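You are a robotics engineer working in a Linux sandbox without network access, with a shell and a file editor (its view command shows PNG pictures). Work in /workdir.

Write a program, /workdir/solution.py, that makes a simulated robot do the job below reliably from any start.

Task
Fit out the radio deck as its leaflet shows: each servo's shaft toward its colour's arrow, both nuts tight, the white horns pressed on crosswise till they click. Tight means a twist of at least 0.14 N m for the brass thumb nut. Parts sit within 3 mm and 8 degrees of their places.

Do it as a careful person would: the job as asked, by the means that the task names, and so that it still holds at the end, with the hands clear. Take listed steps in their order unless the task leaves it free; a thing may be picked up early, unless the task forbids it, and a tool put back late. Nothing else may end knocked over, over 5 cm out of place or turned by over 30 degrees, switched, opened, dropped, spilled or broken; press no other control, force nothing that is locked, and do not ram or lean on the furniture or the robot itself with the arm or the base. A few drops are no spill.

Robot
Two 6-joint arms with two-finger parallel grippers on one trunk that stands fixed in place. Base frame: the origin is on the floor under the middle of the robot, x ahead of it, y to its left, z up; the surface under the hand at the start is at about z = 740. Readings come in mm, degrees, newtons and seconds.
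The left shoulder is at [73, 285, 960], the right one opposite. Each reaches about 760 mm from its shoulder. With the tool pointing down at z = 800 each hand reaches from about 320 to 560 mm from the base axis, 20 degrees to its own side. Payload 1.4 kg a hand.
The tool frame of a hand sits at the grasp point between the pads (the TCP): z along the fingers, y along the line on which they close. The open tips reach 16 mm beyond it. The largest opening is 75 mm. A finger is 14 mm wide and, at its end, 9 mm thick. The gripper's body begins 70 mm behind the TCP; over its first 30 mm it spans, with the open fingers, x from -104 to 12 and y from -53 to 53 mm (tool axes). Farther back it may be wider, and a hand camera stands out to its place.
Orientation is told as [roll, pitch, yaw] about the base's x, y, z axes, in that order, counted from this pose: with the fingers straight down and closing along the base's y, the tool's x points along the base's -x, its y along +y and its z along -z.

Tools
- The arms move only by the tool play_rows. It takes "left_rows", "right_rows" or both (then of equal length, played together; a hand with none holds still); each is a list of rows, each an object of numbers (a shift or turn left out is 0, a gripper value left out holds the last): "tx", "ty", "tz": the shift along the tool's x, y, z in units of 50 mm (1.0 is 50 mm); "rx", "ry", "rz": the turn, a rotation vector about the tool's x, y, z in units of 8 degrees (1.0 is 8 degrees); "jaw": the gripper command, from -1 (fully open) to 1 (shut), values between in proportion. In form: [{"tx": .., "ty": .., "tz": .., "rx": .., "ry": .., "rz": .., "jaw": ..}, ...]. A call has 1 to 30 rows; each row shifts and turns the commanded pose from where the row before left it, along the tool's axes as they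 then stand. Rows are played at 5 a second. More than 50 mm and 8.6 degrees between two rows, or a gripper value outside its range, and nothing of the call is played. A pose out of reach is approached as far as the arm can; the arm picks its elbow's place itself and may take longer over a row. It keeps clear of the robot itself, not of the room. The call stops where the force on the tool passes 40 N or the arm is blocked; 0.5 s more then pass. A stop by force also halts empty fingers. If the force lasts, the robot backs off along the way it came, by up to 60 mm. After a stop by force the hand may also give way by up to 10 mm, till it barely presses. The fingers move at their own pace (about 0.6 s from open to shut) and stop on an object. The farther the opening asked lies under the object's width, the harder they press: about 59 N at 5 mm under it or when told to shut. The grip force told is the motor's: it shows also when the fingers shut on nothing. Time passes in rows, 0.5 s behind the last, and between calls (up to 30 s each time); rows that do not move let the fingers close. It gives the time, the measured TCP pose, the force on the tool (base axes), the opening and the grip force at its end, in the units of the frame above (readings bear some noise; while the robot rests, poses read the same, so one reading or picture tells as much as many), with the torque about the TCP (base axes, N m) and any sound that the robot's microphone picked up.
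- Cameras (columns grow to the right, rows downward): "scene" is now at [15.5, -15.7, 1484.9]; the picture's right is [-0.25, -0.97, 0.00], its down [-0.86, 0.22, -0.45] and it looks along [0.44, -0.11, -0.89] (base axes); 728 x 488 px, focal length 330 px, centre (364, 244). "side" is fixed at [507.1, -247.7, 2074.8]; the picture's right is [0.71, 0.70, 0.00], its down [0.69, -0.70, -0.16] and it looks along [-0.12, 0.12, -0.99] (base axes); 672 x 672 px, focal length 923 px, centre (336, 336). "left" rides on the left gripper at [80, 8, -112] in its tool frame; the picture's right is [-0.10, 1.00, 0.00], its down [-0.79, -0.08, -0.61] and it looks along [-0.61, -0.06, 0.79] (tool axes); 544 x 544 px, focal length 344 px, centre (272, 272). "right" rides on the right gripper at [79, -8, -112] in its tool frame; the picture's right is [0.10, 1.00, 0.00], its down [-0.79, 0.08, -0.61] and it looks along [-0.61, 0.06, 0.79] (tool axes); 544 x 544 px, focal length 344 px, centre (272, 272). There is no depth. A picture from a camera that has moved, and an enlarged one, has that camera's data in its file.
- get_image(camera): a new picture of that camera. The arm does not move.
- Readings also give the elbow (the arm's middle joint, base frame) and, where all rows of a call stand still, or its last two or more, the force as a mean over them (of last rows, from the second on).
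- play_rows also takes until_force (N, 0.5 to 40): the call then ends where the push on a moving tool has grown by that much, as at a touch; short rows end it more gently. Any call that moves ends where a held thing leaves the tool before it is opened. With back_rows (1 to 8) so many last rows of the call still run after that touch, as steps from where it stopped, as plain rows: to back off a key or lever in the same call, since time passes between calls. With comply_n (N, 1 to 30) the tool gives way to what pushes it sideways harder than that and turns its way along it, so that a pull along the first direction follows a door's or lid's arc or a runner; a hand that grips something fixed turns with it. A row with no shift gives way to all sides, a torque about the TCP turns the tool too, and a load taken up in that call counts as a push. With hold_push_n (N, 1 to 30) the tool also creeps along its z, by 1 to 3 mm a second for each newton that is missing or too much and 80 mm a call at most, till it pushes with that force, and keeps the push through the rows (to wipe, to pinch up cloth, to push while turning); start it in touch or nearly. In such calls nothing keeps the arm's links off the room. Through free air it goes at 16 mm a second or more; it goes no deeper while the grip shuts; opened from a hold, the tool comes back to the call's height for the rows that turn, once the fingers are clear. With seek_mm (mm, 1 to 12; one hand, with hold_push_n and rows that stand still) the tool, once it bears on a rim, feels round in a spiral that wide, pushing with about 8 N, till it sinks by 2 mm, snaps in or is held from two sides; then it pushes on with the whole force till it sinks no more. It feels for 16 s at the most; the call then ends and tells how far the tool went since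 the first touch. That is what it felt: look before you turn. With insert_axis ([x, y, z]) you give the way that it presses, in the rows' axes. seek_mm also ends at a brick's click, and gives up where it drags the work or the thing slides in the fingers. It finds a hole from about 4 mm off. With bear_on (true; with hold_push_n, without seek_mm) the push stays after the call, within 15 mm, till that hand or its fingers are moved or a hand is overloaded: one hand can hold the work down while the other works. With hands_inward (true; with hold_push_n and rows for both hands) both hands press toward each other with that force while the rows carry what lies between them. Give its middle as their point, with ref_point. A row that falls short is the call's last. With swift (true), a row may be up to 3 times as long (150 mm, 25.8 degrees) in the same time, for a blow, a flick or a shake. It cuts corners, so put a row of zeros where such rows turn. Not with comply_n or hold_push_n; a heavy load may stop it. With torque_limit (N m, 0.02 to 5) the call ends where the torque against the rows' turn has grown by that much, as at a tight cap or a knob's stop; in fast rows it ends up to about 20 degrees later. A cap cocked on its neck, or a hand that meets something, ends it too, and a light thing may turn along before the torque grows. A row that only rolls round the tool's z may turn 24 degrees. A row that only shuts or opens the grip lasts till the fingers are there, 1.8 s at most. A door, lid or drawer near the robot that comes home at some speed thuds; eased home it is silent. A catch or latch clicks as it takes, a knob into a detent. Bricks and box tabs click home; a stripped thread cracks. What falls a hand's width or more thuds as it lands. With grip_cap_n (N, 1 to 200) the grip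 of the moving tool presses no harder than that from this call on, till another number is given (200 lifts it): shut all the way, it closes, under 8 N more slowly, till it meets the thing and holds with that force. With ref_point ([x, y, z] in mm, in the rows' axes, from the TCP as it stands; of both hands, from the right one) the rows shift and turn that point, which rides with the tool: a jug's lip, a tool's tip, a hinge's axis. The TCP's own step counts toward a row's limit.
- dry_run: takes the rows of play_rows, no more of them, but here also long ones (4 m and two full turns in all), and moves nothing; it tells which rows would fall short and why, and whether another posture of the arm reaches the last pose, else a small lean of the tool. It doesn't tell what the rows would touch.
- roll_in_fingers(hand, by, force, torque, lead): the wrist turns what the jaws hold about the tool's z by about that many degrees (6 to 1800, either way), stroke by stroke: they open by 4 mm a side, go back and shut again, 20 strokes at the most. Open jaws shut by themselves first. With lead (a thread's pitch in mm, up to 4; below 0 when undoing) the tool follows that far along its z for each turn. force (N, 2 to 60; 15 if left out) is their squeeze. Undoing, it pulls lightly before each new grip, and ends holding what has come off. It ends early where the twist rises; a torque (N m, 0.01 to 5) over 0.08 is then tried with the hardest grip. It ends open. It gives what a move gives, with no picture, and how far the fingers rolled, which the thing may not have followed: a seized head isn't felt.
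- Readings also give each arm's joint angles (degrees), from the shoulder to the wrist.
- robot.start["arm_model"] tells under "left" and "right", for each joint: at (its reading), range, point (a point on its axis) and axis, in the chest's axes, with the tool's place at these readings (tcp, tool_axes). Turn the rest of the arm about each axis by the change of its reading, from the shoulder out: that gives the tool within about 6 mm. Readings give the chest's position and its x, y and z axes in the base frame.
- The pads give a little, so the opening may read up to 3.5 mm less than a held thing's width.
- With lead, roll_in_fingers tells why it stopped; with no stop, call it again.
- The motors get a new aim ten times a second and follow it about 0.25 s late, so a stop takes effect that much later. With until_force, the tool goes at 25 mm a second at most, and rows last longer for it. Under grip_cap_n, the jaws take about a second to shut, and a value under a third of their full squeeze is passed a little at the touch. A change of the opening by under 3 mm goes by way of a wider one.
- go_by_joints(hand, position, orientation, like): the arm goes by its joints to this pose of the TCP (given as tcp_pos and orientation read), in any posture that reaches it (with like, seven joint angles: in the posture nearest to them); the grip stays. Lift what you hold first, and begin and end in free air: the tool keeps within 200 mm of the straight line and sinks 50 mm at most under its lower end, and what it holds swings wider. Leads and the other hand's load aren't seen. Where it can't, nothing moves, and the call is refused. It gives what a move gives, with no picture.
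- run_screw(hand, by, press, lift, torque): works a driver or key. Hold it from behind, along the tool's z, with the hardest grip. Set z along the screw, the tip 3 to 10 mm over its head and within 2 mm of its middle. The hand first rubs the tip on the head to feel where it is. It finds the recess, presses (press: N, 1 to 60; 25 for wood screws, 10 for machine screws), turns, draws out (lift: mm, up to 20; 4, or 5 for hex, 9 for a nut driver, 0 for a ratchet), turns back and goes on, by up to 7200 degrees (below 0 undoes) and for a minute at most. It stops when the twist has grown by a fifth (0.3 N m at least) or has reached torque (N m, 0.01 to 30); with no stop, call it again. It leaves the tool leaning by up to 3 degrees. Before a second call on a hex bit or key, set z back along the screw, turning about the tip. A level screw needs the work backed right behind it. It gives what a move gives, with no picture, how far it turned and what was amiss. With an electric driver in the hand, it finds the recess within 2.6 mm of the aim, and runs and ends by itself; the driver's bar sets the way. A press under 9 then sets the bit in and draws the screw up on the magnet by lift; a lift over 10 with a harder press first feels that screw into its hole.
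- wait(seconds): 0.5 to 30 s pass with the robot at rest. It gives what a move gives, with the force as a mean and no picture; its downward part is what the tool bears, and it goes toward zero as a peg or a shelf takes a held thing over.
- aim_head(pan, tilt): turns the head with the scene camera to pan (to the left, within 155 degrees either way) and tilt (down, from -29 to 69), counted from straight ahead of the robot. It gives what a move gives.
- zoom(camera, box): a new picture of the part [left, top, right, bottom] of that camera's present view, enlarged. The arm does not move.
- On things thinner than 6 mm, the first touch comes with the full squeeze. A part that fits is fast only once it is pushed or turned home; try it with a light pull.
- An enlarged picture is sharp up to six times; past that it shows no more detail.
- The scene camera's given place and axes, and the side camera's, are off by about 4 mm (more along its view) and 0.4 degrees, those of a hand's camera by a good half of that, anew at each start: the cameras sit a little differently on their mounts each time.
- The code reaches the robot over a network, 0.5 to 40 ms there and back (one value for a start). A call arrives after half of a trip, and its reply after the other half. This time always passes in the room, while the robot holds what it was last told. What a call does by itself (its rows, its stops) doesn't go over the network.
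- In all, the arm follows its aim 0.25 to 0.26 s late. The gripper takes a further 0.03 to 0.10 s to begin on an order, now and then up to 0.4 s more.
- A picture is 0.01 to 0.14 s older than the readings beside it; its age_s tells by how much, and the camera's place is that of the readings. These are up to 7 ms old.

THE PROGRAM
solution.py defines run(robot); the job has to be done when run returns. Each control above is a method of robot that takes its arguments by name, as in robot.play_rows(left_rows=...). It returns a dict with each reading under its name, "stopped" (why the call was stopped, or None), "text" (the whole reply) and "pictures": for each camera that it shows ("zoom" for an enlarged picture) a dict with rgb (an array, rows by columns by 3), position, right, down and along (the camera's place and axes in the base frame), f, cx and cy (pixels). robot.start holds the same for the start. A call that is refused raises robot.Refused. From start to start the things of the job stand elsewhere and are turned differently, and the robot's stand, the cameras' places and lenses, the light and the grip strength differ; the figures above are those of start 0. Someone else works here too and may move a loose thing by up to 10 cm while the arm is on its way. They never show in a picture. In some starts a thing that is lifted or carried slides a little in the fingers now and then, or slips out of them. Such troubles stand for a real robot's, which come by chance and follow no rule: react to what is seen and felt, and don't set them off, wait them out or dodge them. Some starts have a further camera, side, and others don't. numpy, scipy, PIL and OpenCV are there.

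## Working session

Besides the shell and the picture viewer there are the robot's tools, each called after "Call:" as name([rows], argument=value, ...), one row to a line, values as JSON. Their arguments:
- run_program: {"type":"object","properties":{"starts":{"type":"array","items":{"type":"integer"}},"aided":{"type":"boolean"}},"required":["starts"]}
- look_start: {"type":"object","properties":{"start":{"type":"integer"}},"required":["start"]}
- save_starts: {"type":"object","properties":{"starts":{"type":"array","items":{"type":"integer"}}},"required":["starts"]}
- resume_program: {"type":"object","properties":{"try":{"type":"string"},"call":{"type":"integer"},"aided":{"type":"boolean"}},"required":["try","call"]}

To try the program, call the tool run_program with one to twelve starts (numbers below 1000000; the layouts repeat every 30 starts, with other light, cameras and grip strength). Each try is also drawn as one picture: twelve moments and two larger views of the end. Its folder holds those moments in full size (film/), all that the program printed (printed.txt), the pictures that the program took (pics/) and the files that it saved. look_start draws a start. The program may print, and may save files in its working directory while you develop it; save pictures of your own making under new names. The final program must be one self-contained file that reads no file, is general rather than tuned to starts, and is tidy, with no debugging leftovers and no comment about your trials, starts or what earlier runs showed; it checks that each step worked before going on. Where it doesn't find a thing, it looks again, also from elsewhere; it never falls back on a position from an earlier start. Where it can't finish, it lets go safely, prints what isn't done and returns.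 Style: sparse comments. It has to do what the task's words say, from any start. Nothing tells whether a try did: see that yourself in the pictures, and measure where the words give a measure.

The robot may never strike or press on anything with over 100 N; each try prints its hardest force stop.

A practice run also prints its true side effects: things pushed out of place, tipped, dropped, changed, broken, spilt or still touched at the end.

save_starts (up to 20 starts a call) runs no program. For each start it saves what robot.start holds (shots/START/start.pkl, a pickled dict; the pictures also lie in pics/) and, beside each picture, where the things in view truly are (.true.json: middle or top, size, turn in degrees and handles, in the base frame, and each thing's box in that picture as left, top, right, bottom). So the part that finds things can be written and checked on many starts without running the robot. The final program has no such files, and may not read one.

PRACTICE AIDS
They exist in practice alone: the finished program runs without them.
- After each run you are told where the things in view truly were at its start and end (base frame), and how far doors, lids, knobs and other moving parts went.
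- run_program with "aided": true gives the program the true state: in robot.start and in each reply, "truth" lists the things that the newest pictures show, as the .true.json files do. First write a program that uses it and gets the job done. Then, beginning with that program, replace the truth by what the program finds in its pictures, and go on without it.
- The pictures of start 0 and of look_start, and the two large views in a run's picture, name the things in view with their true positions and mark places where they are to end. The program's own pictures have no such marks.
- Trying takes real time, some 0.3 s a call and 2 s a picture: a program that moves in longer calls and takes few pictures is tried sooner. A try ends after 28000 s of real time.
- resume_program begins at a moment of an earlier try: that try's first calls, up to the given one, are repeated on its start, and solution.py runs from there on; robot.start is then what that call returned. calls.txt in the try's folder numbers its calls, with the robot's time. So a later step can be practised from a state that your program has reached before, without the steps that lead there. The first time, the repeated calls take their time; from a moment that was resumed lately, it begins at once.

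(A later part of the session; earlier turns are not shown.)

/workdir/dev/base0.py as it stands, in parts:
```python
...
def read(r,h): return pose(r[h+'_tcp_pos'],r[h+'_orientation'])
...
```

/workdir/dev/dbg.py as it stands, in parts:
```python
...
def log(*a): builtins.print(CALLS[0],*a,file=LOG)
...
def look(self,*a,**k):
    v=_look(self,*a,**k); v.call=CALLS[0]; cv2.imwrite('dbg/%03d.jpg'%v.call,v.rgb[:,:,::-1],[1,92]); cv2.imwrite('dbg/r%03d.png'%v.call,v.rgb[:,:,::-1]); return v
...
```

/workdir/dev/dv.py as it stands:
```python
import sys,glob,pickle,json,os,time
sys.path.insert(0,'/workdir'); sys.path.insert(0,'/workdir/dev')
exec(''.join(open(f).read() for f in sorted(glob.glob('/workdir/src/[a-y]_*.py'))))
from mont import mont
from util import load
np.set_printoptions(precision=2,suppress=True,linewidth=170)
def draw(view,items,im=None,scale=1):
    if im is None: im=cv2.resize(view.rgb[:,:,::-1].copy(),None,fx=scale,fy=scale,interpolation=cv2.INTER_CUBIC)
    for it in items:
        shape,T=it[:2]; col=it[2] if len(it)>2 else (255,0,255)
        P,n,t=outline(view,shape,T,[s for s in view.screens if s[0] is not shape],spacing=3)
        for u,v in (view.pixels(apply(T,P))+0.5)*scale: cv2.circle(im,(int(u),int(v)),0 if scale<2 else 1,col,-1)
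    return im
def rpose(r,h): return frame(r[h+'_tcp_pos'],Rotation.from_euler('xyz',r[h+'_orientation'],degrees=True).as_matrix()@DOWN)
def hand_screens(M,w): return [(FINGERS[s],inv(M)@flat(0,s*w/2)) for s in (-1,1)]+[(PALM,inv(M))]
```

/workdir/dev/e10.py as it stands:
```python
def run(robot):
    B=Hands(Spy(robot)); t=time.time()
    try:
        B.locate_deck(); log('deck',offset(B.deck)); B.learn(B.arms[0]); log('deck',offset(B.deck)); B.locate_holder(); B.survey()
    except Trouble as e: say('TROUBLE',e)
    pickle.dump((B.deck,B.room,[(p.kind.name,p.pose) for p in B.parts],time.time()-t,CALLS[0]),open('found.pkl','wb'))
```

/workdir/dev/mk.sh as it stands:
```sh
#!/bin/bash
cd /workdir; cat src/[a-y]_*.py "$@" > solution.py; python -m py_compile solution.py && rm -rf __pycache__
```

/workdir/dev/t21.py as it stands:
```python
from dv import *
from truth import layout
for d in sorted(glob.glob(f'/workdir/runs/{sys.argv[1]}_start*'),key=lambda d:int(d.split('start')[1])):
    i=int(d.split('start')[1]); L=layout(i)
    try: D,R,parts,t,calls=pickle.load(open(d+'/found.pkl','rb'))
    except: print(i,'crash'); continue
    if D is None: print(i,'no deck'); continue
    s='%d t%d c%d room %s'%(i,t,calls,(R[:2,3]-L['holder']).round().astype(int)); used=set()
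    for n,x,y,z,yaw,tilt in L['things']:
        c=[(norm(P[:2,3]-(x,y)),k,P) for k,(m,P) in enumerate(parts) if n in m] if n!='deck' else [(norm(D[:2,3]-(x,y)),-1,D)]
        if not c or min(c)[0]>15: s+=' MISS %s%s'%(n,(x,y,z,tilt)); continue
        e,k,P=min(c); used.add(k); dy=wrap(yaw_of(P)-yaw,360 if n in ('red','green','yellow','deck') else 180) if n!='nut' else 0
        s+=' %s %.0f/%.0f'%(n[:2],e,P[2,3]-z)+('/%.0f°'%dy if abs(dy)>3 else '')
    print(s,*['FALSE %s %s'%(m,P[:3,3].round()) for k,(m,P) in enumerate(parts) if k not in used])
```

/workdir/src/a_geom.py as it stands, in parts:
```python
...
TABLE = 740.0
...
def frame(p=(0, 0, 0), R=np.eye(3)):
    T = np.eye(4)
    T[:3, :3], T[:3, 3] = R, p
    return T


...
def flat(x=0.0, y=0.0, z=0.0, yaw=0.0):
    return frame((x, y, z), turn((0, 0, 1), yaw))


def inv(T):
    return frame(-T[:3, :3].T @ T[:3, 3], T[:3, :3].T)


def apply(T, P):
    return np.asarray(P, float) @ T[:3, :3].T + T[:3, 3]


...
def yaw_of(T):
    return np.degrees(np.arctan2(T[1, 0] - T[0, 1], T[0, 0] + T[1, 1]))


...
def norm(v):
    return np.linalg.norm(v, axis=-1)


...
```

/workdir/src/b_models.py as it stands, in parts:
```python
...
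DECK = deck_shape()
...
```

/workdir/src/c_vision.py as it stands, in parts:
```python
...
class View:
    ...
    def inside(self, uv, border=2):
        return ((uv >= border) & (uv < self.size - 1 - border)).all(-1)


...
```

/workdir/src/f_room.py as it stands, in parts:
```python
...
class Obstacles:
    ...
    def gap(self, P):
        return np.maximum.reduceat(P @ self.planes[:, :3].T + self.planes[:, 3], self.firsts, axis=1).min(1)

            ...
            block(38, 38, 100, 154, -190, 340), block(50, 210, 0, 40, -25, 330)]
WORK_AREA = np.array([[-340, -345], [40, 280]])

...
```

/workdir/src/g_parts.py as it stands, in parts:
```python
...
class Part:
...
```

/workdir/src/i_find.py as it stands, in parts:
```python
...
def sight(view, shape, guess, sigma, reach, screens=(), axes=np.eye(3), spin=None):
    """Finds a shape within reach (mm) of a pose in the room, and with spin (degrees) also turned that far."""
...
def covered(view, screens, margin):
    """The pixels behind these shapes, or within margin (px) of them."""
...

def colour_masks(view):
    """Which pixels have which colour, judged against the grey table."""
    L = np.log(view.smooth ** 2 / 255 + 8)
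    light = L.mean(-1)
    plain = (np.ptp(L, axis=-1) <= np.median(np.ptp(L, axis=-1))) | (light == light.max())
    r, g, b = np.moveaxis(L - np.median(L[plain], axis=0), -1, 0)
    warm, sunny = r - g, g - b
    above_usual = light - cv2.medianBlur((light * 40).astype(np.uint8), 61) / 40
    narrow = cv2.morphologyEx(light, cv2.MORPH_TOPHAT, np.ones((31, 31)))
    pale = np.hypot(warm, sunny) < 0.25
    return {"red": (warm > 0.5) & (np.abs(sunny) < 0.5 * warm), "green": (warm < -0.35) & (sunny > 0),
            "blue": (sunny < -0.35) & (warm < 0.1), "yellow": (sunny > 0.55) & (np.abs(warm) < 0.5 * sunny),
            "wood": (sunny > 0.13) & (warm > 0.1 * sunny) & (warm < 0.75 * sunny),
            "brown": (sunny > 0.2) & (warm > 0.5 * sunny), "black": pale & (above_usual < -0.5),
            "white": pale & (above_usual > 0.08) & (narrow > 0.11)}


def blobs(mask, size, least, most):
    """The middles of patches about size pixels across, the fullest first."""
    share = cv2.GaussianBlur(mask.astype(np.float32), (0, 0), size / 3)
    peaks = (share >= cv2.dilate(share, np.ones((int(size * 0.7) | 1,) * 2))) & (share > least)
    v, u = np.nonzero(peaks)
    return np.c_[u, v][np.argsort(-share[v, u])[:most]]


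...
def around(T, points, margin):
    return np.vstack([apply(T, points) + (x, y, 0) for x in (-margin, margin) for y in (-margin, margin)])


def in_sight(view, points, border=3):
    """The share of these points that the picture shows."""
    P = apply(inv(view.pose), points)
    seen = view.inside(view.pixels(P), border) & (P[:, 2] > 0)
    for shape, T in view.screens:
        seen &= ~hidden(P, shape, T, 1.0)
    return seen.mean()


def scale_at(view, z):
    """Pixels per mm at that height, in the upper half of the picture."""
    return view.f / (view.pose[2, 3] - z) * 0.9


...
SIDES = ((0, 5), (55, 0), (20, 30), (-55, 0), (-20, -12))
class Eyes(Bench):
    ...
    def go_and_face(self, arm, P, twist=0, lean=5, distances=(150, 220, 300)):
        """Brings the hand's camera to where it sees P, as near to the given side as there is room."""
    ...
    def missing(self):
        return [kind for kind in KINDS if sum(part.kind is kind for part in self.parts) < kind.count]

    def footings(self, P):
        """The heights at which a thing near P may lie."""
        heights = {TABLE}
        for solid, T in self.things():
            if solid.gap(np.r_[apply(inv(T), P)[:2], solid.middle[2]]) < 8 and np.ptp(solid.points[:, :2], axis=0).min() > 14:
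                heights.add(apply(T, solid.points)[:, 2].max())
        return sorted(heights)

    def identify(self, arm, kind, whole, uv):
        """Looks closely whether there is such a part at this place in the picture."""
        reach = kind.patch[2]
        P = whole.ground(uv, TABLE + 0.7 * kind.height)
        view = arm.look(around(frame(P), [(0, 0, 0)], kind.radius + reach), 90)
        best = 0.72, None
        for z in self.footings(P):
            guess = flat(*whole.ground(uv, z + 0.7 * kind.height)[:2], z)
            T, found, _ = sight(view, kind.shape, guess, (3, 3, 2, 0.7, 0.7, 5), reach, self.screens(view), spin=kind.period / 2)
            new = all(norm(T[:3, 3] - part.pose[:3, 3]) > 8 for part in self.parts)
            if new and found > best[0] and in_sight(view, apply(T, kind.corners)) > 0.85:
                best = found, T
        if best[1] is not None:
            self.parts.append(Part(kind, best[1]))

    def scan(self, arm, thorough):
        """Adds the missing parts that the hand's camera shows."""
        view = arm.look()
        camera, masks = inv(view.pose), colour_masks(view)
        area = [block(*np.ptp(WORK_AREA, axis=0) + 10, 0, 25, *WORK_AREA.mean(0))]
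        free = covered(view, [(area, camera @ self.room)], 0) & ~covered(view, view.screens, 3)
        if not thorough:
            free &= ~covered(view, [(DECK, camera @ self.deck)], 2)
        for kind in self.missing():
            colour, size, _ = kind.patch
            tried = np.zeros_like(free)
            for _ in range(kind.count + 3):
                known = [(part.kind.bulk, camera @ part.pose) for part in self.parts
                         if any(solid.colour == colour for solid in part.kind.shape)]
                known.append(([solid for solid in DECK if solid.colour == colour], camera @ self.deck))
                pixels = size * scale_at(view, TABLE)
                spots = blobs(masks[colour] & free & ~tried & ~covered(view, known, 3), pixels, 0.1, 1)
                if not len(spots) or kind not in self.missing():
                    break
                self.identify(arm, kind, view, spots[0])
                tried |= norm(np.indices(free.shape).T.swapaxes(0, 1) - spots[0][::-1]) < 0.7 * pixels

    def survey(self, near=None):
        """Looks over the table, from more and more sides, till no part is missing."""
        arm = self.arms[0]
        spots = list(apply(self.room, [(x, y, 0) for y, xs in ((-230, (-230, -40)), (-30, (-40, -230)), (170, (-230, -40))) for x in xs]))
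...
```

View /tmp/m.jpg

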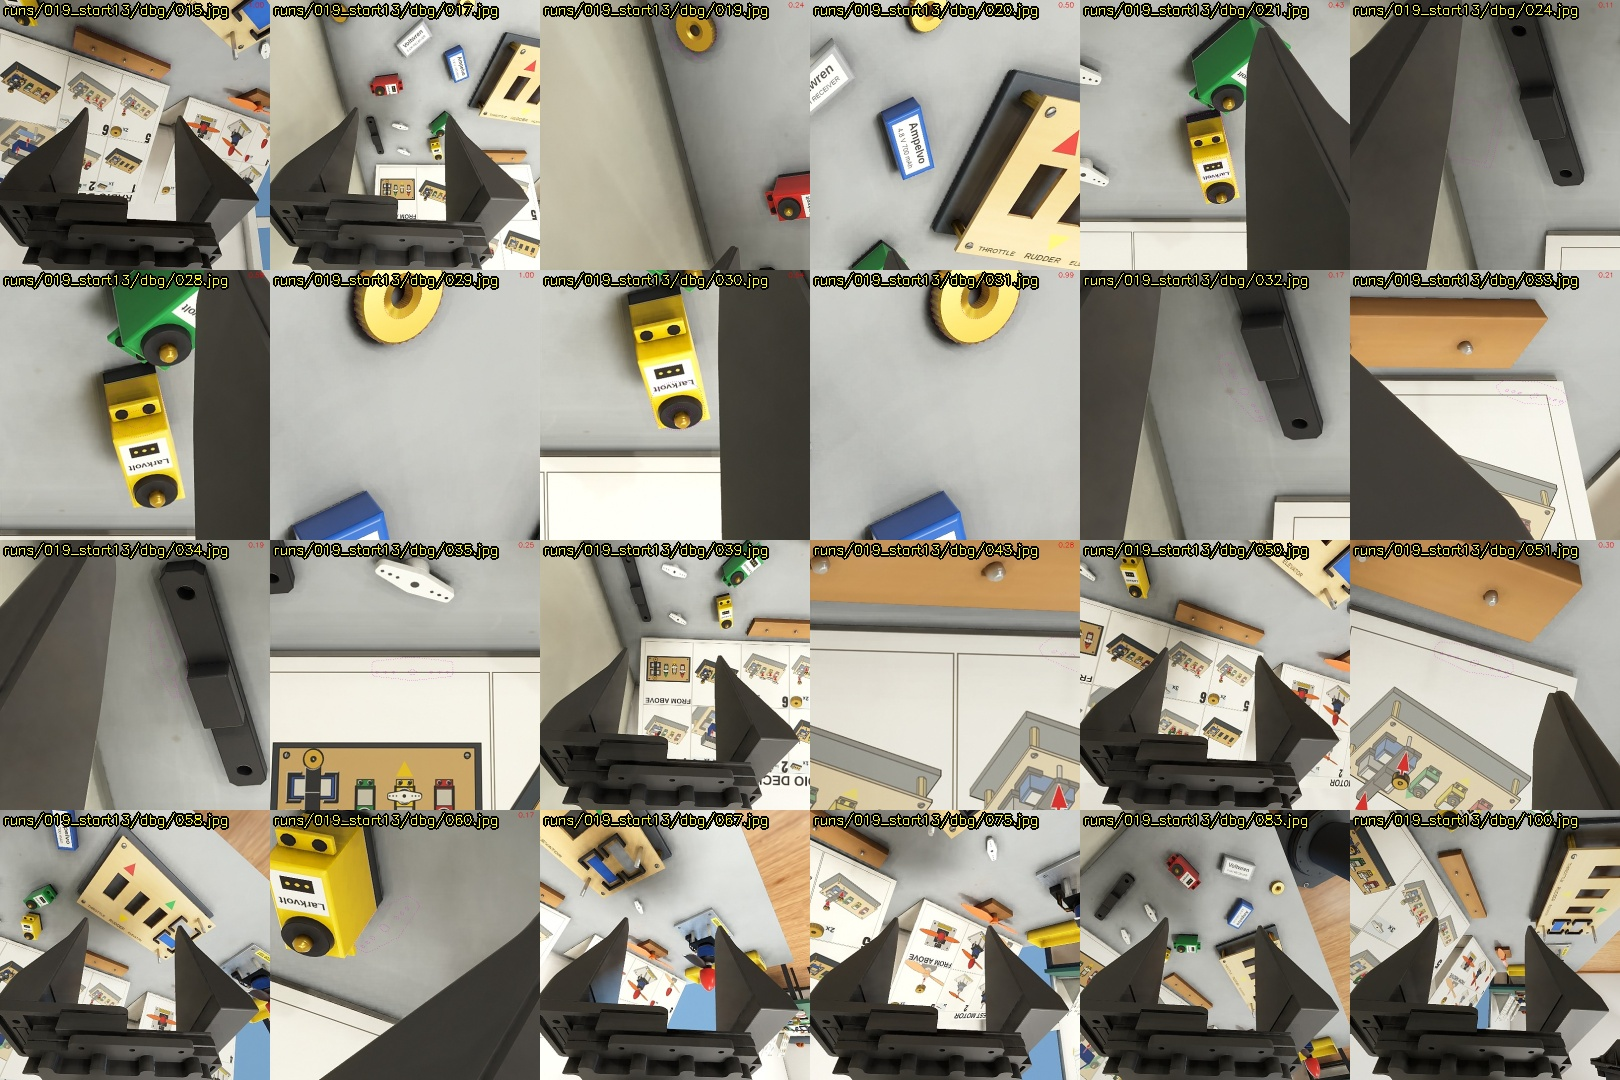

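```bash
cd /workdir; python - <<'E'
s=open('src/i_find.py').read()
old=s[s.index('def colour_masks'):s.index('def blobs')]
new='''def colour_masks(view, table=None):
    """How much each pixel has of which colour, judged against the grey table; table: where that is."""
    L = np.log(view.smooth ** 2 / 255 + 8)
    light = L.mean(-1)
    if table is None:
        table = np.ptp(L, axis=-1) <= np.median(np.ptp(L, axis=-1))
    grey = np.median(L[table], axis=0)
    r, g, b = np.moveaxis(L - grey, -1, 0)
    warm, sunny = r - g, g - b
    pale = np.hypot(warm, sunny) < 0.25
    plain = np.where(table & pale & (light > grey.mean() - 0.5), light, grey.mean())
    above_usual = light - cv2.medianBlur((plain * 40).astype(np.uint8), 51) / 40
    narrow = cv2.morphologyEx(np.maximum(light, light - above_usual), cv2.MORPH_TOPHAT, np.ones((27, 27)))
    return {"red": (warm > 0.5) & (np.abs(sunny) < 0.5 * warm), "green": (warm < -0.35) & (sunny > 0),
            "blue": (sunny < -0.35) & (warm < 0.1), "yellow": (sunny > 0.55) & (np.abs(warm) < 0.5 * sunny),
            "brown": (sunny > 0.2) & (warm > 0.5 * sunny), "black": pale & (above_usual < -0.55),
            "white": pale * np.clip(narrow / 0.2 - 0.2, 0, 1.5)}


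'''
s=s.replace(old,new)
s=s.replace('''def in_sight(view, points, border=3):''','''def in_sight(view, points, screens=()):''').replace("view.inside(view.pixels(P), border)","view.inside(view.pixels(P), 3)").replace("    for shape, T in view.screens:\n        seen","    for shape, T in (*view.screens, *screens):\n        seen")
old=s[s.index('    def identify('):]
new='''    def identify(self, arm, kind, whole, uv):
        """Looks closely whether there is such a part at this place in the picture."""
        reach = kind.patch[2]
        P = whole.ground(uv, TABLE + 0.7 * kind.height)
        view = arm.look(around(frame(P), [(0, 0, 0)], kind.radius + reach), 90)
        best, screens, obstacles = (0.72, None), self.screens(view), self.obstacles()
        for z in self.footings(P):
            guess = flat(*whole.ground(uv, z + 0.7 * kind.height)[:2], z)
            T, found, _ = sight(view, kind.shape, guess, (3, 3, 1.5, 0.7, 0.7, 5), reach, screens, spin=kind.period / 2)
            apart = obstacles.gap(apply(T, [(0, 0, 0.7 * kind.height)]))[0] > 0
            found -= abs(T[2, 3] - z) / 100
            if found > best[0] and apart and in_sight(view, apply(T, kind.corners), screens) > 0.7:
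                best = found, flat(*T[:2, 3], z, yaw_of(T))
        if best[1] is not None:
            self.parts.append(Part(kind, best[1]))
        return best[1] is not None

    def scan(self, arm, thorough):
        """Adds the missing parts that the hand's camera shows."""
        view = arm.look()
        camera, pixels = inv(view.pose), np.indices(view.size).T
        ground = view.ground(pixels, TABLE + 8)[..., :2] - self.room[:2, 3]
        free = ((ground > WORK_AREA[0]) & (ground < WORK_AREA[1])).all(-1) & ~covered(view, view.screens, 4)
        table = free & ~covered(view, [(DECK, camera @ self.deck)], 3)
        if table.mean() < 0.01:
            return
        masks = colour_masks(view, table)
        for kind in self.missing():
            colour, size = kind.patch[0], kind.patch[1] * scale_at(view, TABLE)
            untried, failures = (free if thorough else table).copy(), 0
            while kind in self.missing() and failures < 2 + 2 * thorough:
                known = [(part.kind.bulk, camera @ part.pose) for part in self.parts
                         if any(solid.colour == colour for solid in part.kind.shape)]
                known.append(([solid for solid in DECK if solid.colour == colour], camera @ self.deck))
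                spots = blobs(masks[colour] * (untried & ~covered(view, known, 4)), size, 0.1, 1)
                if not len(spots):
                    break
                if in_sight(view, around(frame(view.ground(spots[0], TABLE + 15)), [(0, 0, 0)], kind.patch[1] / 3)) > 0.7:
                    failures += not self.identify(arm, kind, view, spots[0])
                untried &= norm(pixels - spots[0]) > 0.7 * size

    def survey(self, near=None):
        """Looks over the table, from more and more sides, till no part is missing."""
        arm = self.arms[0]
        spots = [self.room[:3, 3] + (x, y, 0) for x, y in ((-260, -220), (-90, -220), (-90, 20), (-90, 170), (-260, 100))]
        if near is not None:
            spots = [near] + sorted(spots, key=lambda P: norm(P - near))
        for side in SIDES[:2] + SIDES[3:4]:
            for P in spots:
                if self.missing() and self.go_and_face(arm, P, *side, (190, 260, 330)):
                    self.scan(arm, side != SIDES[0] or near is not None)
'''
s=s.replace(old,new)
open('src/i_find.py','w').write(s)
s=open('src/f_room.py').read()
s=s.replace('WORK_AREA = np.array([[-340, -345], [40, 280]])','WORK_AREA = np.array([[-345, -350], [33, 280]])')
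open('src/f_room.py','w').write(s)
s=open('dev/t21.py').read()
s=s.replace("c=[(norm(P[:2,3]-(x,y))","x,y=np.array([x,y])+off; c=[(norm(P[:2,3]-(x,y))").replace("[(norm(D[:2,3]-(x,y)),-1,D)]","[(norm(D[:2,3]-(x,y)),-1,D)]").replace("used=set()","used=set(); off=D[:2,3]-[t for t in L['things'] if t[0]=='deck'][0][1:3]; s+=' off %s'%off.round().astype(int)")
s=s.replace("s+=' %s %.0f/%.0f'%(n[:2],e,P[2,3]-z)+","s+=' %.0f'%e+('/z%.0f'%(P[2,3]-z) if abs(P[2,3]-z)>1 else '')+").replace("(R[:2,3]-L['holder'])","(R[:2,3]-L['holder']-D[:2,3]+[t for t in L['things'] if t[0]=='deck'][0][1:3])")
open('dev/t21.py','w').write(s)
E
dev/mk.sh dev/dbg.py dev/e10.py
```

```text
(no output)
```

Call:
run_program(starts=[4,6,8,11,19,23,25,13])

```text
start 4: the program ran to its end; ended at 63 s after 40 calls; force stops 0; side effects: none; picture: runs/020_start4/film.png
truly, at the start (base frame, mm): plywood deck middle [375.0, -179.0, 781.0], turned 88.0 degrees; red servo middle [583.0, 38.0, 763.0], turned 18.0 degrees; yellow servo middle [377.0, 30.0, 763.0], turned -171.0 degrees; green servo middle [507.0, -187.0, 763.0], turned 31.0 degrees; blue radio battery middle [440.0, -368.0, 752.0], turned 25.0 degrees; grey receiver middle [566.0, -410.0, 752.0], turned 23.0 degrees; black clamp strap middle [555.0, -264.0, 747.0], turned -68.0 degrees; white servo horn middle [498.0, 67.0, 745.0], turned -154.0 degrees; white servo horn middle [556.0, -268.0, 759.0], turned 125.0 degrees; white servo horn middle [578.0, -343.0, 745.0], turned -113.0 degrees; brass thumb nut middle [515.0, -353.0, 745.0], turned -136.0 degrees; brass thumb nut middle [350.0, -346.0, 745.0], turned 71.0 degrees; red nose cone middle [400.0, 240.0, 871.0], turned -90.0 degrees; broken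 black propeller middle [400.0, 250.0, 843.0], turned -90.0 degrees; horn holder middle [590.0, -100.0, 748.0], turned -90.0 degrees; orange propeller middle [565.0, 230.0, 771.0], turned -90.0 degrees
truly, at the end (base frame, mm): plywood deck middle [375.0, -179.0, 781.0], turned 88.0 degrees; red servo middle [583.0, 38.0, 763.0], turned 18.0 degrees; yellow servo middle [377.0, 30.0, 763.0], turned -171.0 degrees; green servo middle [507.0, -187.0, 763.0], turned 31.0 degrees; blue radio battery middle [440.0, -368.0, 752.0], turned 25.0 degrees; grey receiver middle [566.0, -410.0, 752.0], turned 23.0 degrees; black clamp strap middle [555.0, -264.0, 747.0], turned -68.0 degrees; white servo horn middle [498.0, 67.0, 745.0], turned -154.0 degrees; white servo horn middle [556.0, -268.0, 759.0], turned 125.0 degrees; white servo horn middle [578.0, -343.0, 745.0], turned -113.0 degrees; brass thumb nut middle [515.0, -353.0, 745.0], turned -136.0 degrees; brass thumb nut middle [350.0, -346.0, 745.0], turned 71.0 degrees; horn holder middle [590.0, -100.0, 748.0], turned -90.0 degrees; red nose cone middle [400.0, 240.0, 871.0], turned -90.0 degrees; radio deck leaflet middle [731.0, -180.0, 873.0], turned -89.0 degrees; broken black propeller middle [400.0, 250.0, 843.0], turned -90.0 degrees

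start 6: the program ran to its end; ended at 128 s after 74 calls; force stops 0; side effects: none; picture: runs/020_start6/film.png
truly, at the start (base frame, mm): plywood deck middle [425.0, -170.0, 781.0], turned -90.0 degrees; red servo middle [462.0, 75.0, 763.0], turned -164.0 degrees; yellow servo middle [498.0, -14.0, 763.0], turned 73.0 degrees; green servo middle [613.0, 45.0, 763.0], turned 137.0 degrees; blue radio battery middle [320.0, -188.0, 752.0], turned -76.0 degrees; grey receiver middle [636.0, -392.0, 752.0], turned -140.0 degrees; black clamp strap middle [574.0, -236.0, 747.0], turned -82.0 degrees; white servo horn middle [563.0, -112.0, 745.0], turned 1.0 degrees; white servo horn middle [524.0, -242.0, 751.0], turned 90.0 degrees; white servo horn middle [523.0, -296.0, 745.0], turned -141.0 degrees; brass thumb nut middle [569.0, -394.0, 745.0], turned 29.0 degrees; brass thumb nut middle [453.0, -324.0, 745.0], turned -75.0 degrees; red nose cone middle [450.0, 240.0, 871.0], turned -90.0 degrees; broken black propeller middle [450.0, 250.0, 843.0], turned -90.0 degrees; orange propeller middle [615.0, 230.0, 771.0], turned -90.0 degrees; propeller holder middle [615.0, 230.0, 759.0], turned -90.0 degrees
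truly, at the end (base frame, mm): plywood deck middle [425.0, -170.0, 781.0], turned -90.0 degrees; red servo middle [462.0, 75.0, 763.0], turned -164.0 degrees; yellow servo middle [498.0, -14.0, 763.0], turned 73.0 degrees; green servo middle [613.0, 45.0, 763.0], turned 137.0 degrees; blue radio battery middle [320.0, -188.0, 752.0], turned -76.0 degrees; grey receiver middle [636.0, -392.0, 752.0], turned -140.0 degrees; black clamp strap middle [574.0, -236.0, 747.0], turned -82.0 degrees; white servo horn middle [563.0, -112.0, 745.0], turned 1.0 degrees; white servo horn middle [524.0, -242.0, 751.0], turned 90.0 degrees; white servo horn middle [523.0, -296.0, 745.0], turned -141.0 degrees; brass thumb nut middle [569.0, -394.0, 745.0], turned 29.0 degrees; brass thumb nut middle [453.0, -324.0, 745.0], turned -75.0 degrees; horn holder middle [640.0, -100.0, 748.0], turned -90.0 degrees; radio deck leaflet middle [784.0, -170.0, 873.0], turned -90.0 degrees; red nose cone middle [450.0, 240.0, 871.0], turned -90.0 degrees; broken black propeller middle [450.0, 250.0, 843.0], turned -90.0 degrees

start 8: the program ran to its end; ended at 9 s after 7 calls; force stops 0; side effects: none; picture: runs/020_start8/film.png
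truly, at the start (base frame, mm): plywood deck middle [312.0, -142.0, 781.0], turned -92.0 degrees; red servo middle [463.0, -174.0, 763.0], turned -19.0 degrees; yellow servo middle [469.0, -50.0, 763.0], turned -98.0 degrees; green servo middle [361.0, 30.0, 763.0], turned -51.0 degrees; blue radio battery middle [319.0, -339.0, 752.0], turned 73.0 degrees; grey receiver middle [506.0, -368.0, 752.0], turned 89.0 degrees; black clamp strap middle [495.0, -239.0, 747.0], turned -100.0 degrees; white servo horn middle [400.0, -294.0, 745.0], turned -71.0 degrees; white servo horn middle [423.0, -247.0, 746.0], turned 132.0 degrees; white servo horn middle [443.0, 40.0, 745.0], turned -12.0 degrees; brass thumb nut middle [448.0, -314.0, 745.0], turned -11.0 degrees; brass thumb nut middle [418.0, -415.0, 745.0], turned 8.0 degrees; red nose cone middle [350.0, 240.0, 871.0], turned -90.0 degrees; broken black propeller middle [350.0, 250.0, 843.0], turned -90.0 degrees; orange propeller middle [515.0, 230.0, 771.0], turned -90.0 degrees; propeller holder middle [515.0, 230.0, 759.0], turned -90.0 degrees
truly, at the end (base frame, mm): plywood deck middle [312.0, -142.0, 781.0], turned -92.0 degrees; red servo middle [463.0, -174.0, 763.0], turned -19.0 degrees; yellow servo middle [469.0, -50.0, 763.0], turned -98.0 degrees; green servo middle [361.0, 30.0, 763.0], turned -51.0 degrees; blue radio battery middle [319.0, -339.0, 752.0], turned 73.0 degrees; grey receiver middle [506.0, -368.0, 752.0], turned 89.0 degrees; black clamp strap middle [495.0, -239.0, 747.0], turned -100.0 degrees; white servo horn middle [400.0, -294.0, 745.0], turned -71.0 degrees; white servo horn middle [423.0, -247.0, 746.0], turned 132.0 degrees; white servo horn middle [443.0, 40.0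, 745.0], turned -12.0 degrees; brass thumb nut middle [448.0, -314.0, 745.0], turned -11.0 degrees; brass thumb nut middle [418.0, -415.0, 745.0], turned 8.0 degrees; red nose cone middle [350.0, 240.0, 871.0], turned -90.0 degrees; broken black propeller middle [350.0, 250.0, 843.0], turned -90.0 degrees; horn holder middle [540.0, -100.0, 748.0], turned -90.0 degrees; radio deck leaflet middle [681.0, -202.0, 873.0], turned -91.0 degrees
TROUBLE the deck is not where it was

start 11: the program ran to its end; ended at 53 s after 39 calls; force stops 0; side effects: none; picture: runs/020_start11/film.png
truly, at the start (base frame, mm): plywood deck middle [276.0, -30.0, 781.0], turned -93.0 degrees; red servo middle [403.0, 33.0, 763.0], turned 143.0 degrees; yellow servo middle [377.0, -263.0, 763.0], turned 173.0 degrees; green servo middle [244.0, -364.0, 763.0], turned -145.0 degrees; blue radio battery middle [348.0, -343.0, 752.0], turned -32.0 degrees; grey receiver middle [329.0, -458.0, 752.0], turned -33.0 degrees; black clamp strap middle [235.0, -243.0, 747.0], turned -113.0 degrees; white servo horn middle [322.0, -248.0, 745.0], turned -117.0 degrees; white servo horn middle [483.0, -460.0, 745.0], turned 30.0 degrees; white servo horn middle [475.0, -322.0, 745.0], turned 97.0 degrees; brass thumb nut middle [390.0, -199.0, 745.0], turned 110.0 degrees; brass thumb nut middle [433.0, -388.0, 745.0], turned 163.0 degrees; red nose cone middle [300.0, 190.0, 871.0], turned -90.0 degrees; broken black propeller middle [300.0, 200.0, 843.0], turned -90.0 degrees; horn holder middle [490.0, -150.0, 748.0], turned -90.0 degrees; orange propeller middle [465.0, 180.0, 771.0], turned -90.0 degrees
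truly, at the end (base frame, mm): plywood deck middle [276.0, -30.0, 781.0], turned -93.0 degrees; red servo middle [403.0, 33.0, 763.0], turned 143.0 degrees; yellow servo middle [377.0, -263.0, 763.0], turned 173.0 degrees; green servo middle [244.0, -364.0, 763.0], turned -145.0 degrees; blue radio battery middle [348.0, -343.0, 752.0], turned -32.0 degrees; grey receiver middle [329.0, -458.0, 752.0], turned -33.0 degrees; black clamp strap middle [235.0, -243.0, 747.0], turned -113.0 degrees; white servo horn middle [322.0, -248.0, 745.0], turned -117.0 degrees; white servo horn middle [483.0, -460.0, 745.0], turned 30.0 degrees; white servo horn middle [475.0, -322.0, 745.0], turned 97.0 degrees; brass thumb nut middle [390.0, -199.0, 745.0], turned 110.0 degrees; brass thumb nut middle [433.0, -388.0, 745.0], turned 163.0 degrees; horn holder middle [490.0, -150.0, 748.0], turned -90.0 degrees; radio deck leaflet middle [634.0, -220.0, 873.0], turned -90.0 degrees; red nose cone middle [300.0, 190.0, 871.0], turned -90.0 degrees; broken black propeller middle [300.0, 200.0, 843.0], turned -90.0 degrees

start 19: the program ran to its end; ended at 12 s after 9 calls; force stops 0; side effects: none; picture: runs/020_start19/film.png
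truly, at the start (base frame, mm): plywood deck middle [310.0, -126.0, 781.0], turned -80.0 degrees; red servo middle [373.0, -329.0, 763.0], turned -137.0 degrees; yellow servo middle [355.0, 46.0, 763.0], turned 48.0 degrees; green servo middle [452.0, -119.0, 763.0], turned 44.0 degrees; blue radio battery middle [271.0, -354.0, 752.0], turned -120.0 degrees; grey receiver middle [510.0, -362.0, 752.0], turned -130.0 degrees; black clamp strap middle [446.0, -221.0, 747.0], turned -5.0 degrees; white servo horn middle [440.0, 15.0, 745.0], turned 139.0 degrees; white servo horn middle [459.0, -43.0, 745.0], turned 66.0 degrees; white servo horn middle [511.0, -280.0, 745.0], turned 138.0 degrees; brass thumb nut middle [392.0, -405.0, 745.0], turned 99.0 degrees; brass thumb nut middle [254.0, -422.0, 745.0], turned 130.0 degrees; red nose cone middle [350.0, 240.0, 871.0], turned -90.0 degrees; broken black propeller middle [350.0, 250.0, 843.0], turned -90.0 degrees; horn holder middle [540.0, -100.0, 748.0], turned -90.0 degrees; orange propeller middle [515.0, 230.0, 771.0], turned -90.0 degrees
truly, at the end (base frame, mm): plywood deck middle [310.0, -126.0, 781.0], turned -80.0 degrees; red servo middle [373.0, -329.0, 763.0], turned -137.0 degrees; yellow servo middle [355.0, 46.0, 763.0], turned 48.0 degrees; green servo middle [452.0, -119.0, 763.0], turned 44.0 degrees; blue radio battery middle [271.0, -354.0, 752.0], turned -120.0 degrees; grey receiver middle [510.0, -362.0, 752.0], turned -130.0 degrees; black clamp strap middle [446.0, -221.0, 747.0], turned -5.0 degrees; white servo horn middle [440.0, 15.0, 745.0], turned 139.0 degrees; white servo horn middle [459.0, -43.0, 745.0], turned 66.0 degrees; white servo horn middle [511.0, -280.0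, 745.0], turned 138.0 degrees; brass thumb nut middle [392.0, -405.0, 745.0], turned 99.0 degrees; brass thumb nut middle [254.0, -422.0, 745.0], turned 130.0 degrees; red nose cone middle [350.0, 240.0, 871.0], turned -90.0 degrees; broken black propeller middle [350.0, 250.0, 843.0], turned -90.0 degrees; horn holder middle [540.0, -100.0, 748.0], turned -90.0 degrees; orange propeller middle [515.0, 230.0, 771.0], turned -90.0 degrees
TROUBLE the deck is not where it was

start 23: the program ran to its end; ended at 68 s after 48 calls; force stops 0; side effects: none; picture: runs/020_start23/film.png
truly, at the start (base frame, mm): plywood deck middle [245.0, -259.0, 781.0], turned -93.0 degrees; red servo middle [353.0, -93.0, 763.0], turned -169.0 degrees; yellow servo middle [375.0, -386.0, 763.0], turned 168.0 degrees; green servo middle [409.0, -38.0, 763.0], turned -6.0 degrees; grey receiver middle [424.0, -487.0, 752.0], turned 133.0 degrees; black clamp strap middle [392.0, -281.0, 747.0], turned 101.0 degrees; white servo horn middle [397.0, -213.0, 745.0], turned 70.0 degrees; white servo horn middle [365.0, -468.0, 745.0], turned 100.0 degrees; white servo horn middle [420.0, -342.0, 745.0], turned -66.0 degrees; brass thumb nut middle [248.0, -406.0, 745.0], turned -21.0 degrees; brass thumb nut middle [442.0, -422.0, 745.0], turned 94.0 degrees; red nose cone middle [300.0, 140.0, 871.0], turned -90.0 degrees; broken black propeller middle [300.0, 150.0, 843.0], turned -90.0 degrees; orange propeller middle [465.0, 130.0, 771.0], turned -90.0 degrees; propeller holder middle [465.0, 130.0, 759.0], turned -90.0 degrees; horn holder middle [490.0, -200.0, 748.0], turned -90.0 degrees
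truly, at the end (base frame, mm): plywood deck middle [245.0, -259.0, 781.0], turned -93.0 degrees; red servo middle [353.0, -93.0, 763.0], turned -169.0 degrees; yellow servo middle [375.0, -386.0, 763.0], turned 168.0 degrees; green servo middle [409.0, -38.0, 763.0], turned -6.0 degrees; grey receiver middle [424.0, -487.0, 752.0], turned 133.0 degrees; black clamp strap middle [392.0, -281.0, 747.0], turned 101.0 degrees; white servo horn middle [397.0, -213.0, 745.0], turned 70.0 degrees; white servo horn middle [365.0, -468.0, 745.0], turned 100.0 degrees; white servo horn middle [420.0, -342.0, 745.0], turned -66.0 degrees; brass thumb nut middle [442.0, -422.0, 745.0], turned 94.0 degrees; horn holder middle [490.0, -200.0, 748.0], turned -90.0 degrees; radio deck leaflet middle [634.0, -270.0, 873.0], turned -90.0 degrees; red nose cone middle [300.0, 140.0, 871.0], turned -90.0 degrees; broken black propeller middle [300.0, 150.0, 843.0], turned -90.0 degrees; orange propeller middle [465.0, 130.0, 771.0], turned -90.0 degrees; propeller holder middle [465.0, 130.0, 759.0], turned -90.0 degrees

start 25: the program ran to its end; ended at 64 s after 44 calls; force stops 0; side effects: none; picture: runs/020_start25/film.png
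truly, at the start (base frame, mm): plywood deck middle [351.0, -185.0, 781.0], turned -89.0 degrees; red servo middle [423.0, -425.0, 763.0], turned -103.0 degrees; yellow servo middle [426.0, -27.0, 763.0], turned 8.0 degrees; green servo middle [523.0, -369.0, 763.0], turned 42.0 degrees; blue radio battery middle [412.0, -365.0, 752.0], turned -5.0 degrees; grey receiver middle [588.0, -439.0, 752.0], turned -25.0 degrees; black clamp strap middle [519.0, -288.0, 747.0], turned -68.0 degrees; white servo horn middle [468.0, -372.0, 745.0], turned -82.0 degrees; white servo horn middle [530.0, 9.0, 745.0], turned 116.0 degrees; white servo horn middle [470.0, -128.0, 745.0], turned -52.0 degrees; brass thumb nut middle [533.0, -115.0, 745.0], turned 135.0 degrees; brass thumb nut middle [343.0, -418.0, 745.0], turned 133.0 degrees; red nose cone middle [400.0, 190.0, 871.0], turned -90.0 degrees; broken black propeller middle [400.0, 200.0, 843.0], turned -90.0 degrees; orange propeller middle [565.0, 180.0, 771.0], turned -90.0 degrees; propeller holder middle [565.0, 180.0, 759.0], turned -90.0 degrees
truly, at the end (base frame, mm): plywood deck middle [351.0, -185.0, 781.0], turned -89.0 degrees; red servo middle [423.0, -425.0, 763.0], turned -103.0 degrees; yellow servo middle [426.0, -27.0, 763.0], turned 8.0 degrees; green servo middle [523.0, -369.0, 763.0], turned 42.0 degrees; blue radio battery middle [412.0, -365.0, 752.0], turned -5.0 degrees; grey receiver middle [588.0, -439.0, 752.0], turned -25.0 degrees; black clamp strap middle [519.0, -288.0, 747.0], turned -68.0 degrees; white servo horn middle [468.0, -372.0, 745.0], turned -82.0 degrees; white servo horn middle [530.0, 9.0, 745.0], turned 116.0 degrees; white servo horn middle [470.0, -128.0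, 745.0], turned -52.0 degrees; brass thumb nut middle [533.0, -115.0, 745.0], turned 135.0 degrees; brass thumb nut middle [343.0, -418.0, 745.0], turned 133.0 degrees; horn holder middle [590.0, -150.0, 748.0], turned -90.0 degrees; radio deck leaflet middle [734.0, -240.0, 873.0], turned -89.0 degrees; red nose cone middle [400.0, 190.0, 871.0], turned -90.0 degrees; broken black propeller middle [400.0, 200.0, 843.0], turned -90.0 degrees

start 13: the program ran to its end; ended at 58 s after 40 calls; force stops 0; side effects: none; picture: runs/020_start13/film.png
truly, at the start (base frame, mm): plywood deck middle [442.0, -78.0, 781.0], turned 81.0 degrees; red servo middle [440.0, -355.0, 763.0], turned -171.0 degrees; yellow servo middle [598.0, -248.0, 763.0], turned -71.0 degrees; green servo middle [525.0, -246.0, 763.0], turned -127.0 degrees; blue radio battery middle [407.0, -241.0, 752.0], turned 27.0 degrees; grey receiver middle [371.0, -313.0, 752.0], turned 131.0 degrees; black clamp strap middle [581.0, -390.0, 747.0], turned 98.0 degrees; white servo horn middle [627.0, -324.0, 745.0], turned -122.0 degrees; white servo horn middle [544.0, -333.0, 745.0], turned 73.0 degrees; white servo horn middle [517.0, 88.0, 745.0], turned -117.0 degrees; brass thumb nut middle [343.0, -416.0, 745.0], turned -21.0 degrees; brass thumb nut middle [330.0, -245.0, 745.0], turned 122.0 degrees; red nose cone middle [450.0, 240.0, 871.0], turned -90.0 degrees; broken black propeller middle [450.0, 250.0, 843.0], turned -90.0 degrees; horn holder middle [640.0, -100.0, 748.0], turned -90.0 degrees; orange propeller middle [615.0, 230.0, 771.0], turned -90.0 degrees
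truly, at the end (base frame, mm): plywood deck middle [442.0, -78.0, 781.0], turned 81.0 degrees; red servo middle [440.0, -355.0, 763.0], turned -171.0 degrees; yellow servo middle [598.0, -248.0, 763.0], turned -71.0 degrees; green servo middle [525.0, -246.0, 763.0], turned -127.0 degrees; blue radio battery middle [407.0, -241.0, 752.0], turned 27.0 degrees; grey receiver middle [371.0, -313.0, 752.0], turned 131.0 degrees; black clamp strap middle [581.0, -390.0, 747.0], turned 98.0 degrees; white servo horn middle [627.0, -324.0, 745.0], turned -122.0 degrees; white servo horn middle [544.0, -333.0, 745.0], turned 73.0 degrees; white servo horn middle [517.0, 88.0, 745.0], turned -117.0 degrees; brass thumb nut middle [343.0, -416.0, 745.0], turned -21.0 degrees; brass thumb nut middle [330.0, -245.0, 745.0], turned 122.0 degrees; horn holder middle [640.0, -100.0, 748.0], turned -90.0 degrees; radio deck leaflet middle [774.0, -187.0, 873.0], turned -89.0 degrees; red nose cone middle [450.0, 240.0, 871.0], turned -90.0 degrees; broken black propeller middle [450.0, 250.0, 843.0], turned -90.0 degrees
```

```bash
cd /workdir/dev; python t21.py 020
```

```text
4 t127 c40 room [ 2 -3] off [ 1 -2] 0 3 2 2 4 3 5 3 13/z-14 3 2 1
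6 t237 c74 room [2 3] off [4 4] 0 2 2 3 3 4 1 3 7/z-6 5 5 4
8 t12 c7 room [-33  53] off [-33 -13] 0/6° MISS red(np.float64(429.68595051088414), np.float64(-186.6240768964169), 740.0, 0) MISS yellow(np.float64(435.68595051088414), np.float64(-62.62407689641691), 740.0, 0) MISS green(np.float64(327.68595051088414), np.float64(17.37592310358309), 740.0, 0) MISS battery(np.float64(285.68595051088414), np.float64(-351.6240768964169), 740.0, 0) MISS receiver(np.float64(472.68595051088414), np.float64(-380.6240768964169), 740.0, 0) MISS strap(np.float64(461.68595051088414), np.float64(-251.6240768964169), 740.0, 0) MISS horn(np.float64(366.68595051088414), np.float64(-306.6240768964169), 740.0, 0) MISS horn(np.float64(389.68595051088414), np.float64(-259.6240768964169), 737.0, 90) MISS horn(np.float64(409.68595051088414), np.float64(27.37592310358309), 740.0, 0) MISS nut(np.float64(414.68595051088414), np.float64(-326.6240768964169), 740.0, 0) MISS nut(np.float64(384.68595051088414), np.float64(-427.6240768964169), 740.0, 0)
11 t103 c39 room [ 2 -2] off [-8  0] 0 1 6 6 6 6 7 6 4 4 7 6
13 t122 c40 room [0 1] off [-9  7] 0 6 2 4 4 5 3 6 6 4 7 5
19 t17 c9 room [-23  78] off [  4 -10] 0/5° MISS red(np.float64(376.9135149971759), np.float64(-338.5100334016091), 740.0, 0) MISS yellow(np.float64(358.9135149971759), np.float64(36.48996659839091), 740.0, 0) MISS green(np.float64(455.9135149971759), np.float64(-128.5100334016091), 740.0, 0) MISS battery(np.float64(274.9135149971759), np.float64(-363.5100334016091), 740.0, 0) MISS receiver(np.float64(513.913514997176), np.float64(-371.5100334016091), 740.0, 0) MISS strap(np.float64(449.9135149971759), np.float64(-230.5100334016091), 740.0, 0) MISS horn(np.float64(443.9135149971759), np.float64(5.489966598390907), 740.0, 0) MISS horn(np.float64(462.9135149971759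), np.float64(-52.51003340160909), 740.0, 0) MISS horn(np.float64(514.913514997176), np.float64(-289.5100334016091), 740.0, 0) MISS nut(np.float64(395.9135149971759), np.float64(-414.5100334016091), 740.0, 0) MISS nut(np.float64(257.9135149971759), np.float64(-431.5100334016091), 740.0, 0)
23 t130 c48 room [0 2] off [-3  2] 0 1 1 2 2 2 1 3 1 4 1 FALSE battery [ 200. -472.  740.]
25 t137 c44 room [3 0] off [-10   3] 0 4 3 4 3 2 3 4 3 2 5 4
```

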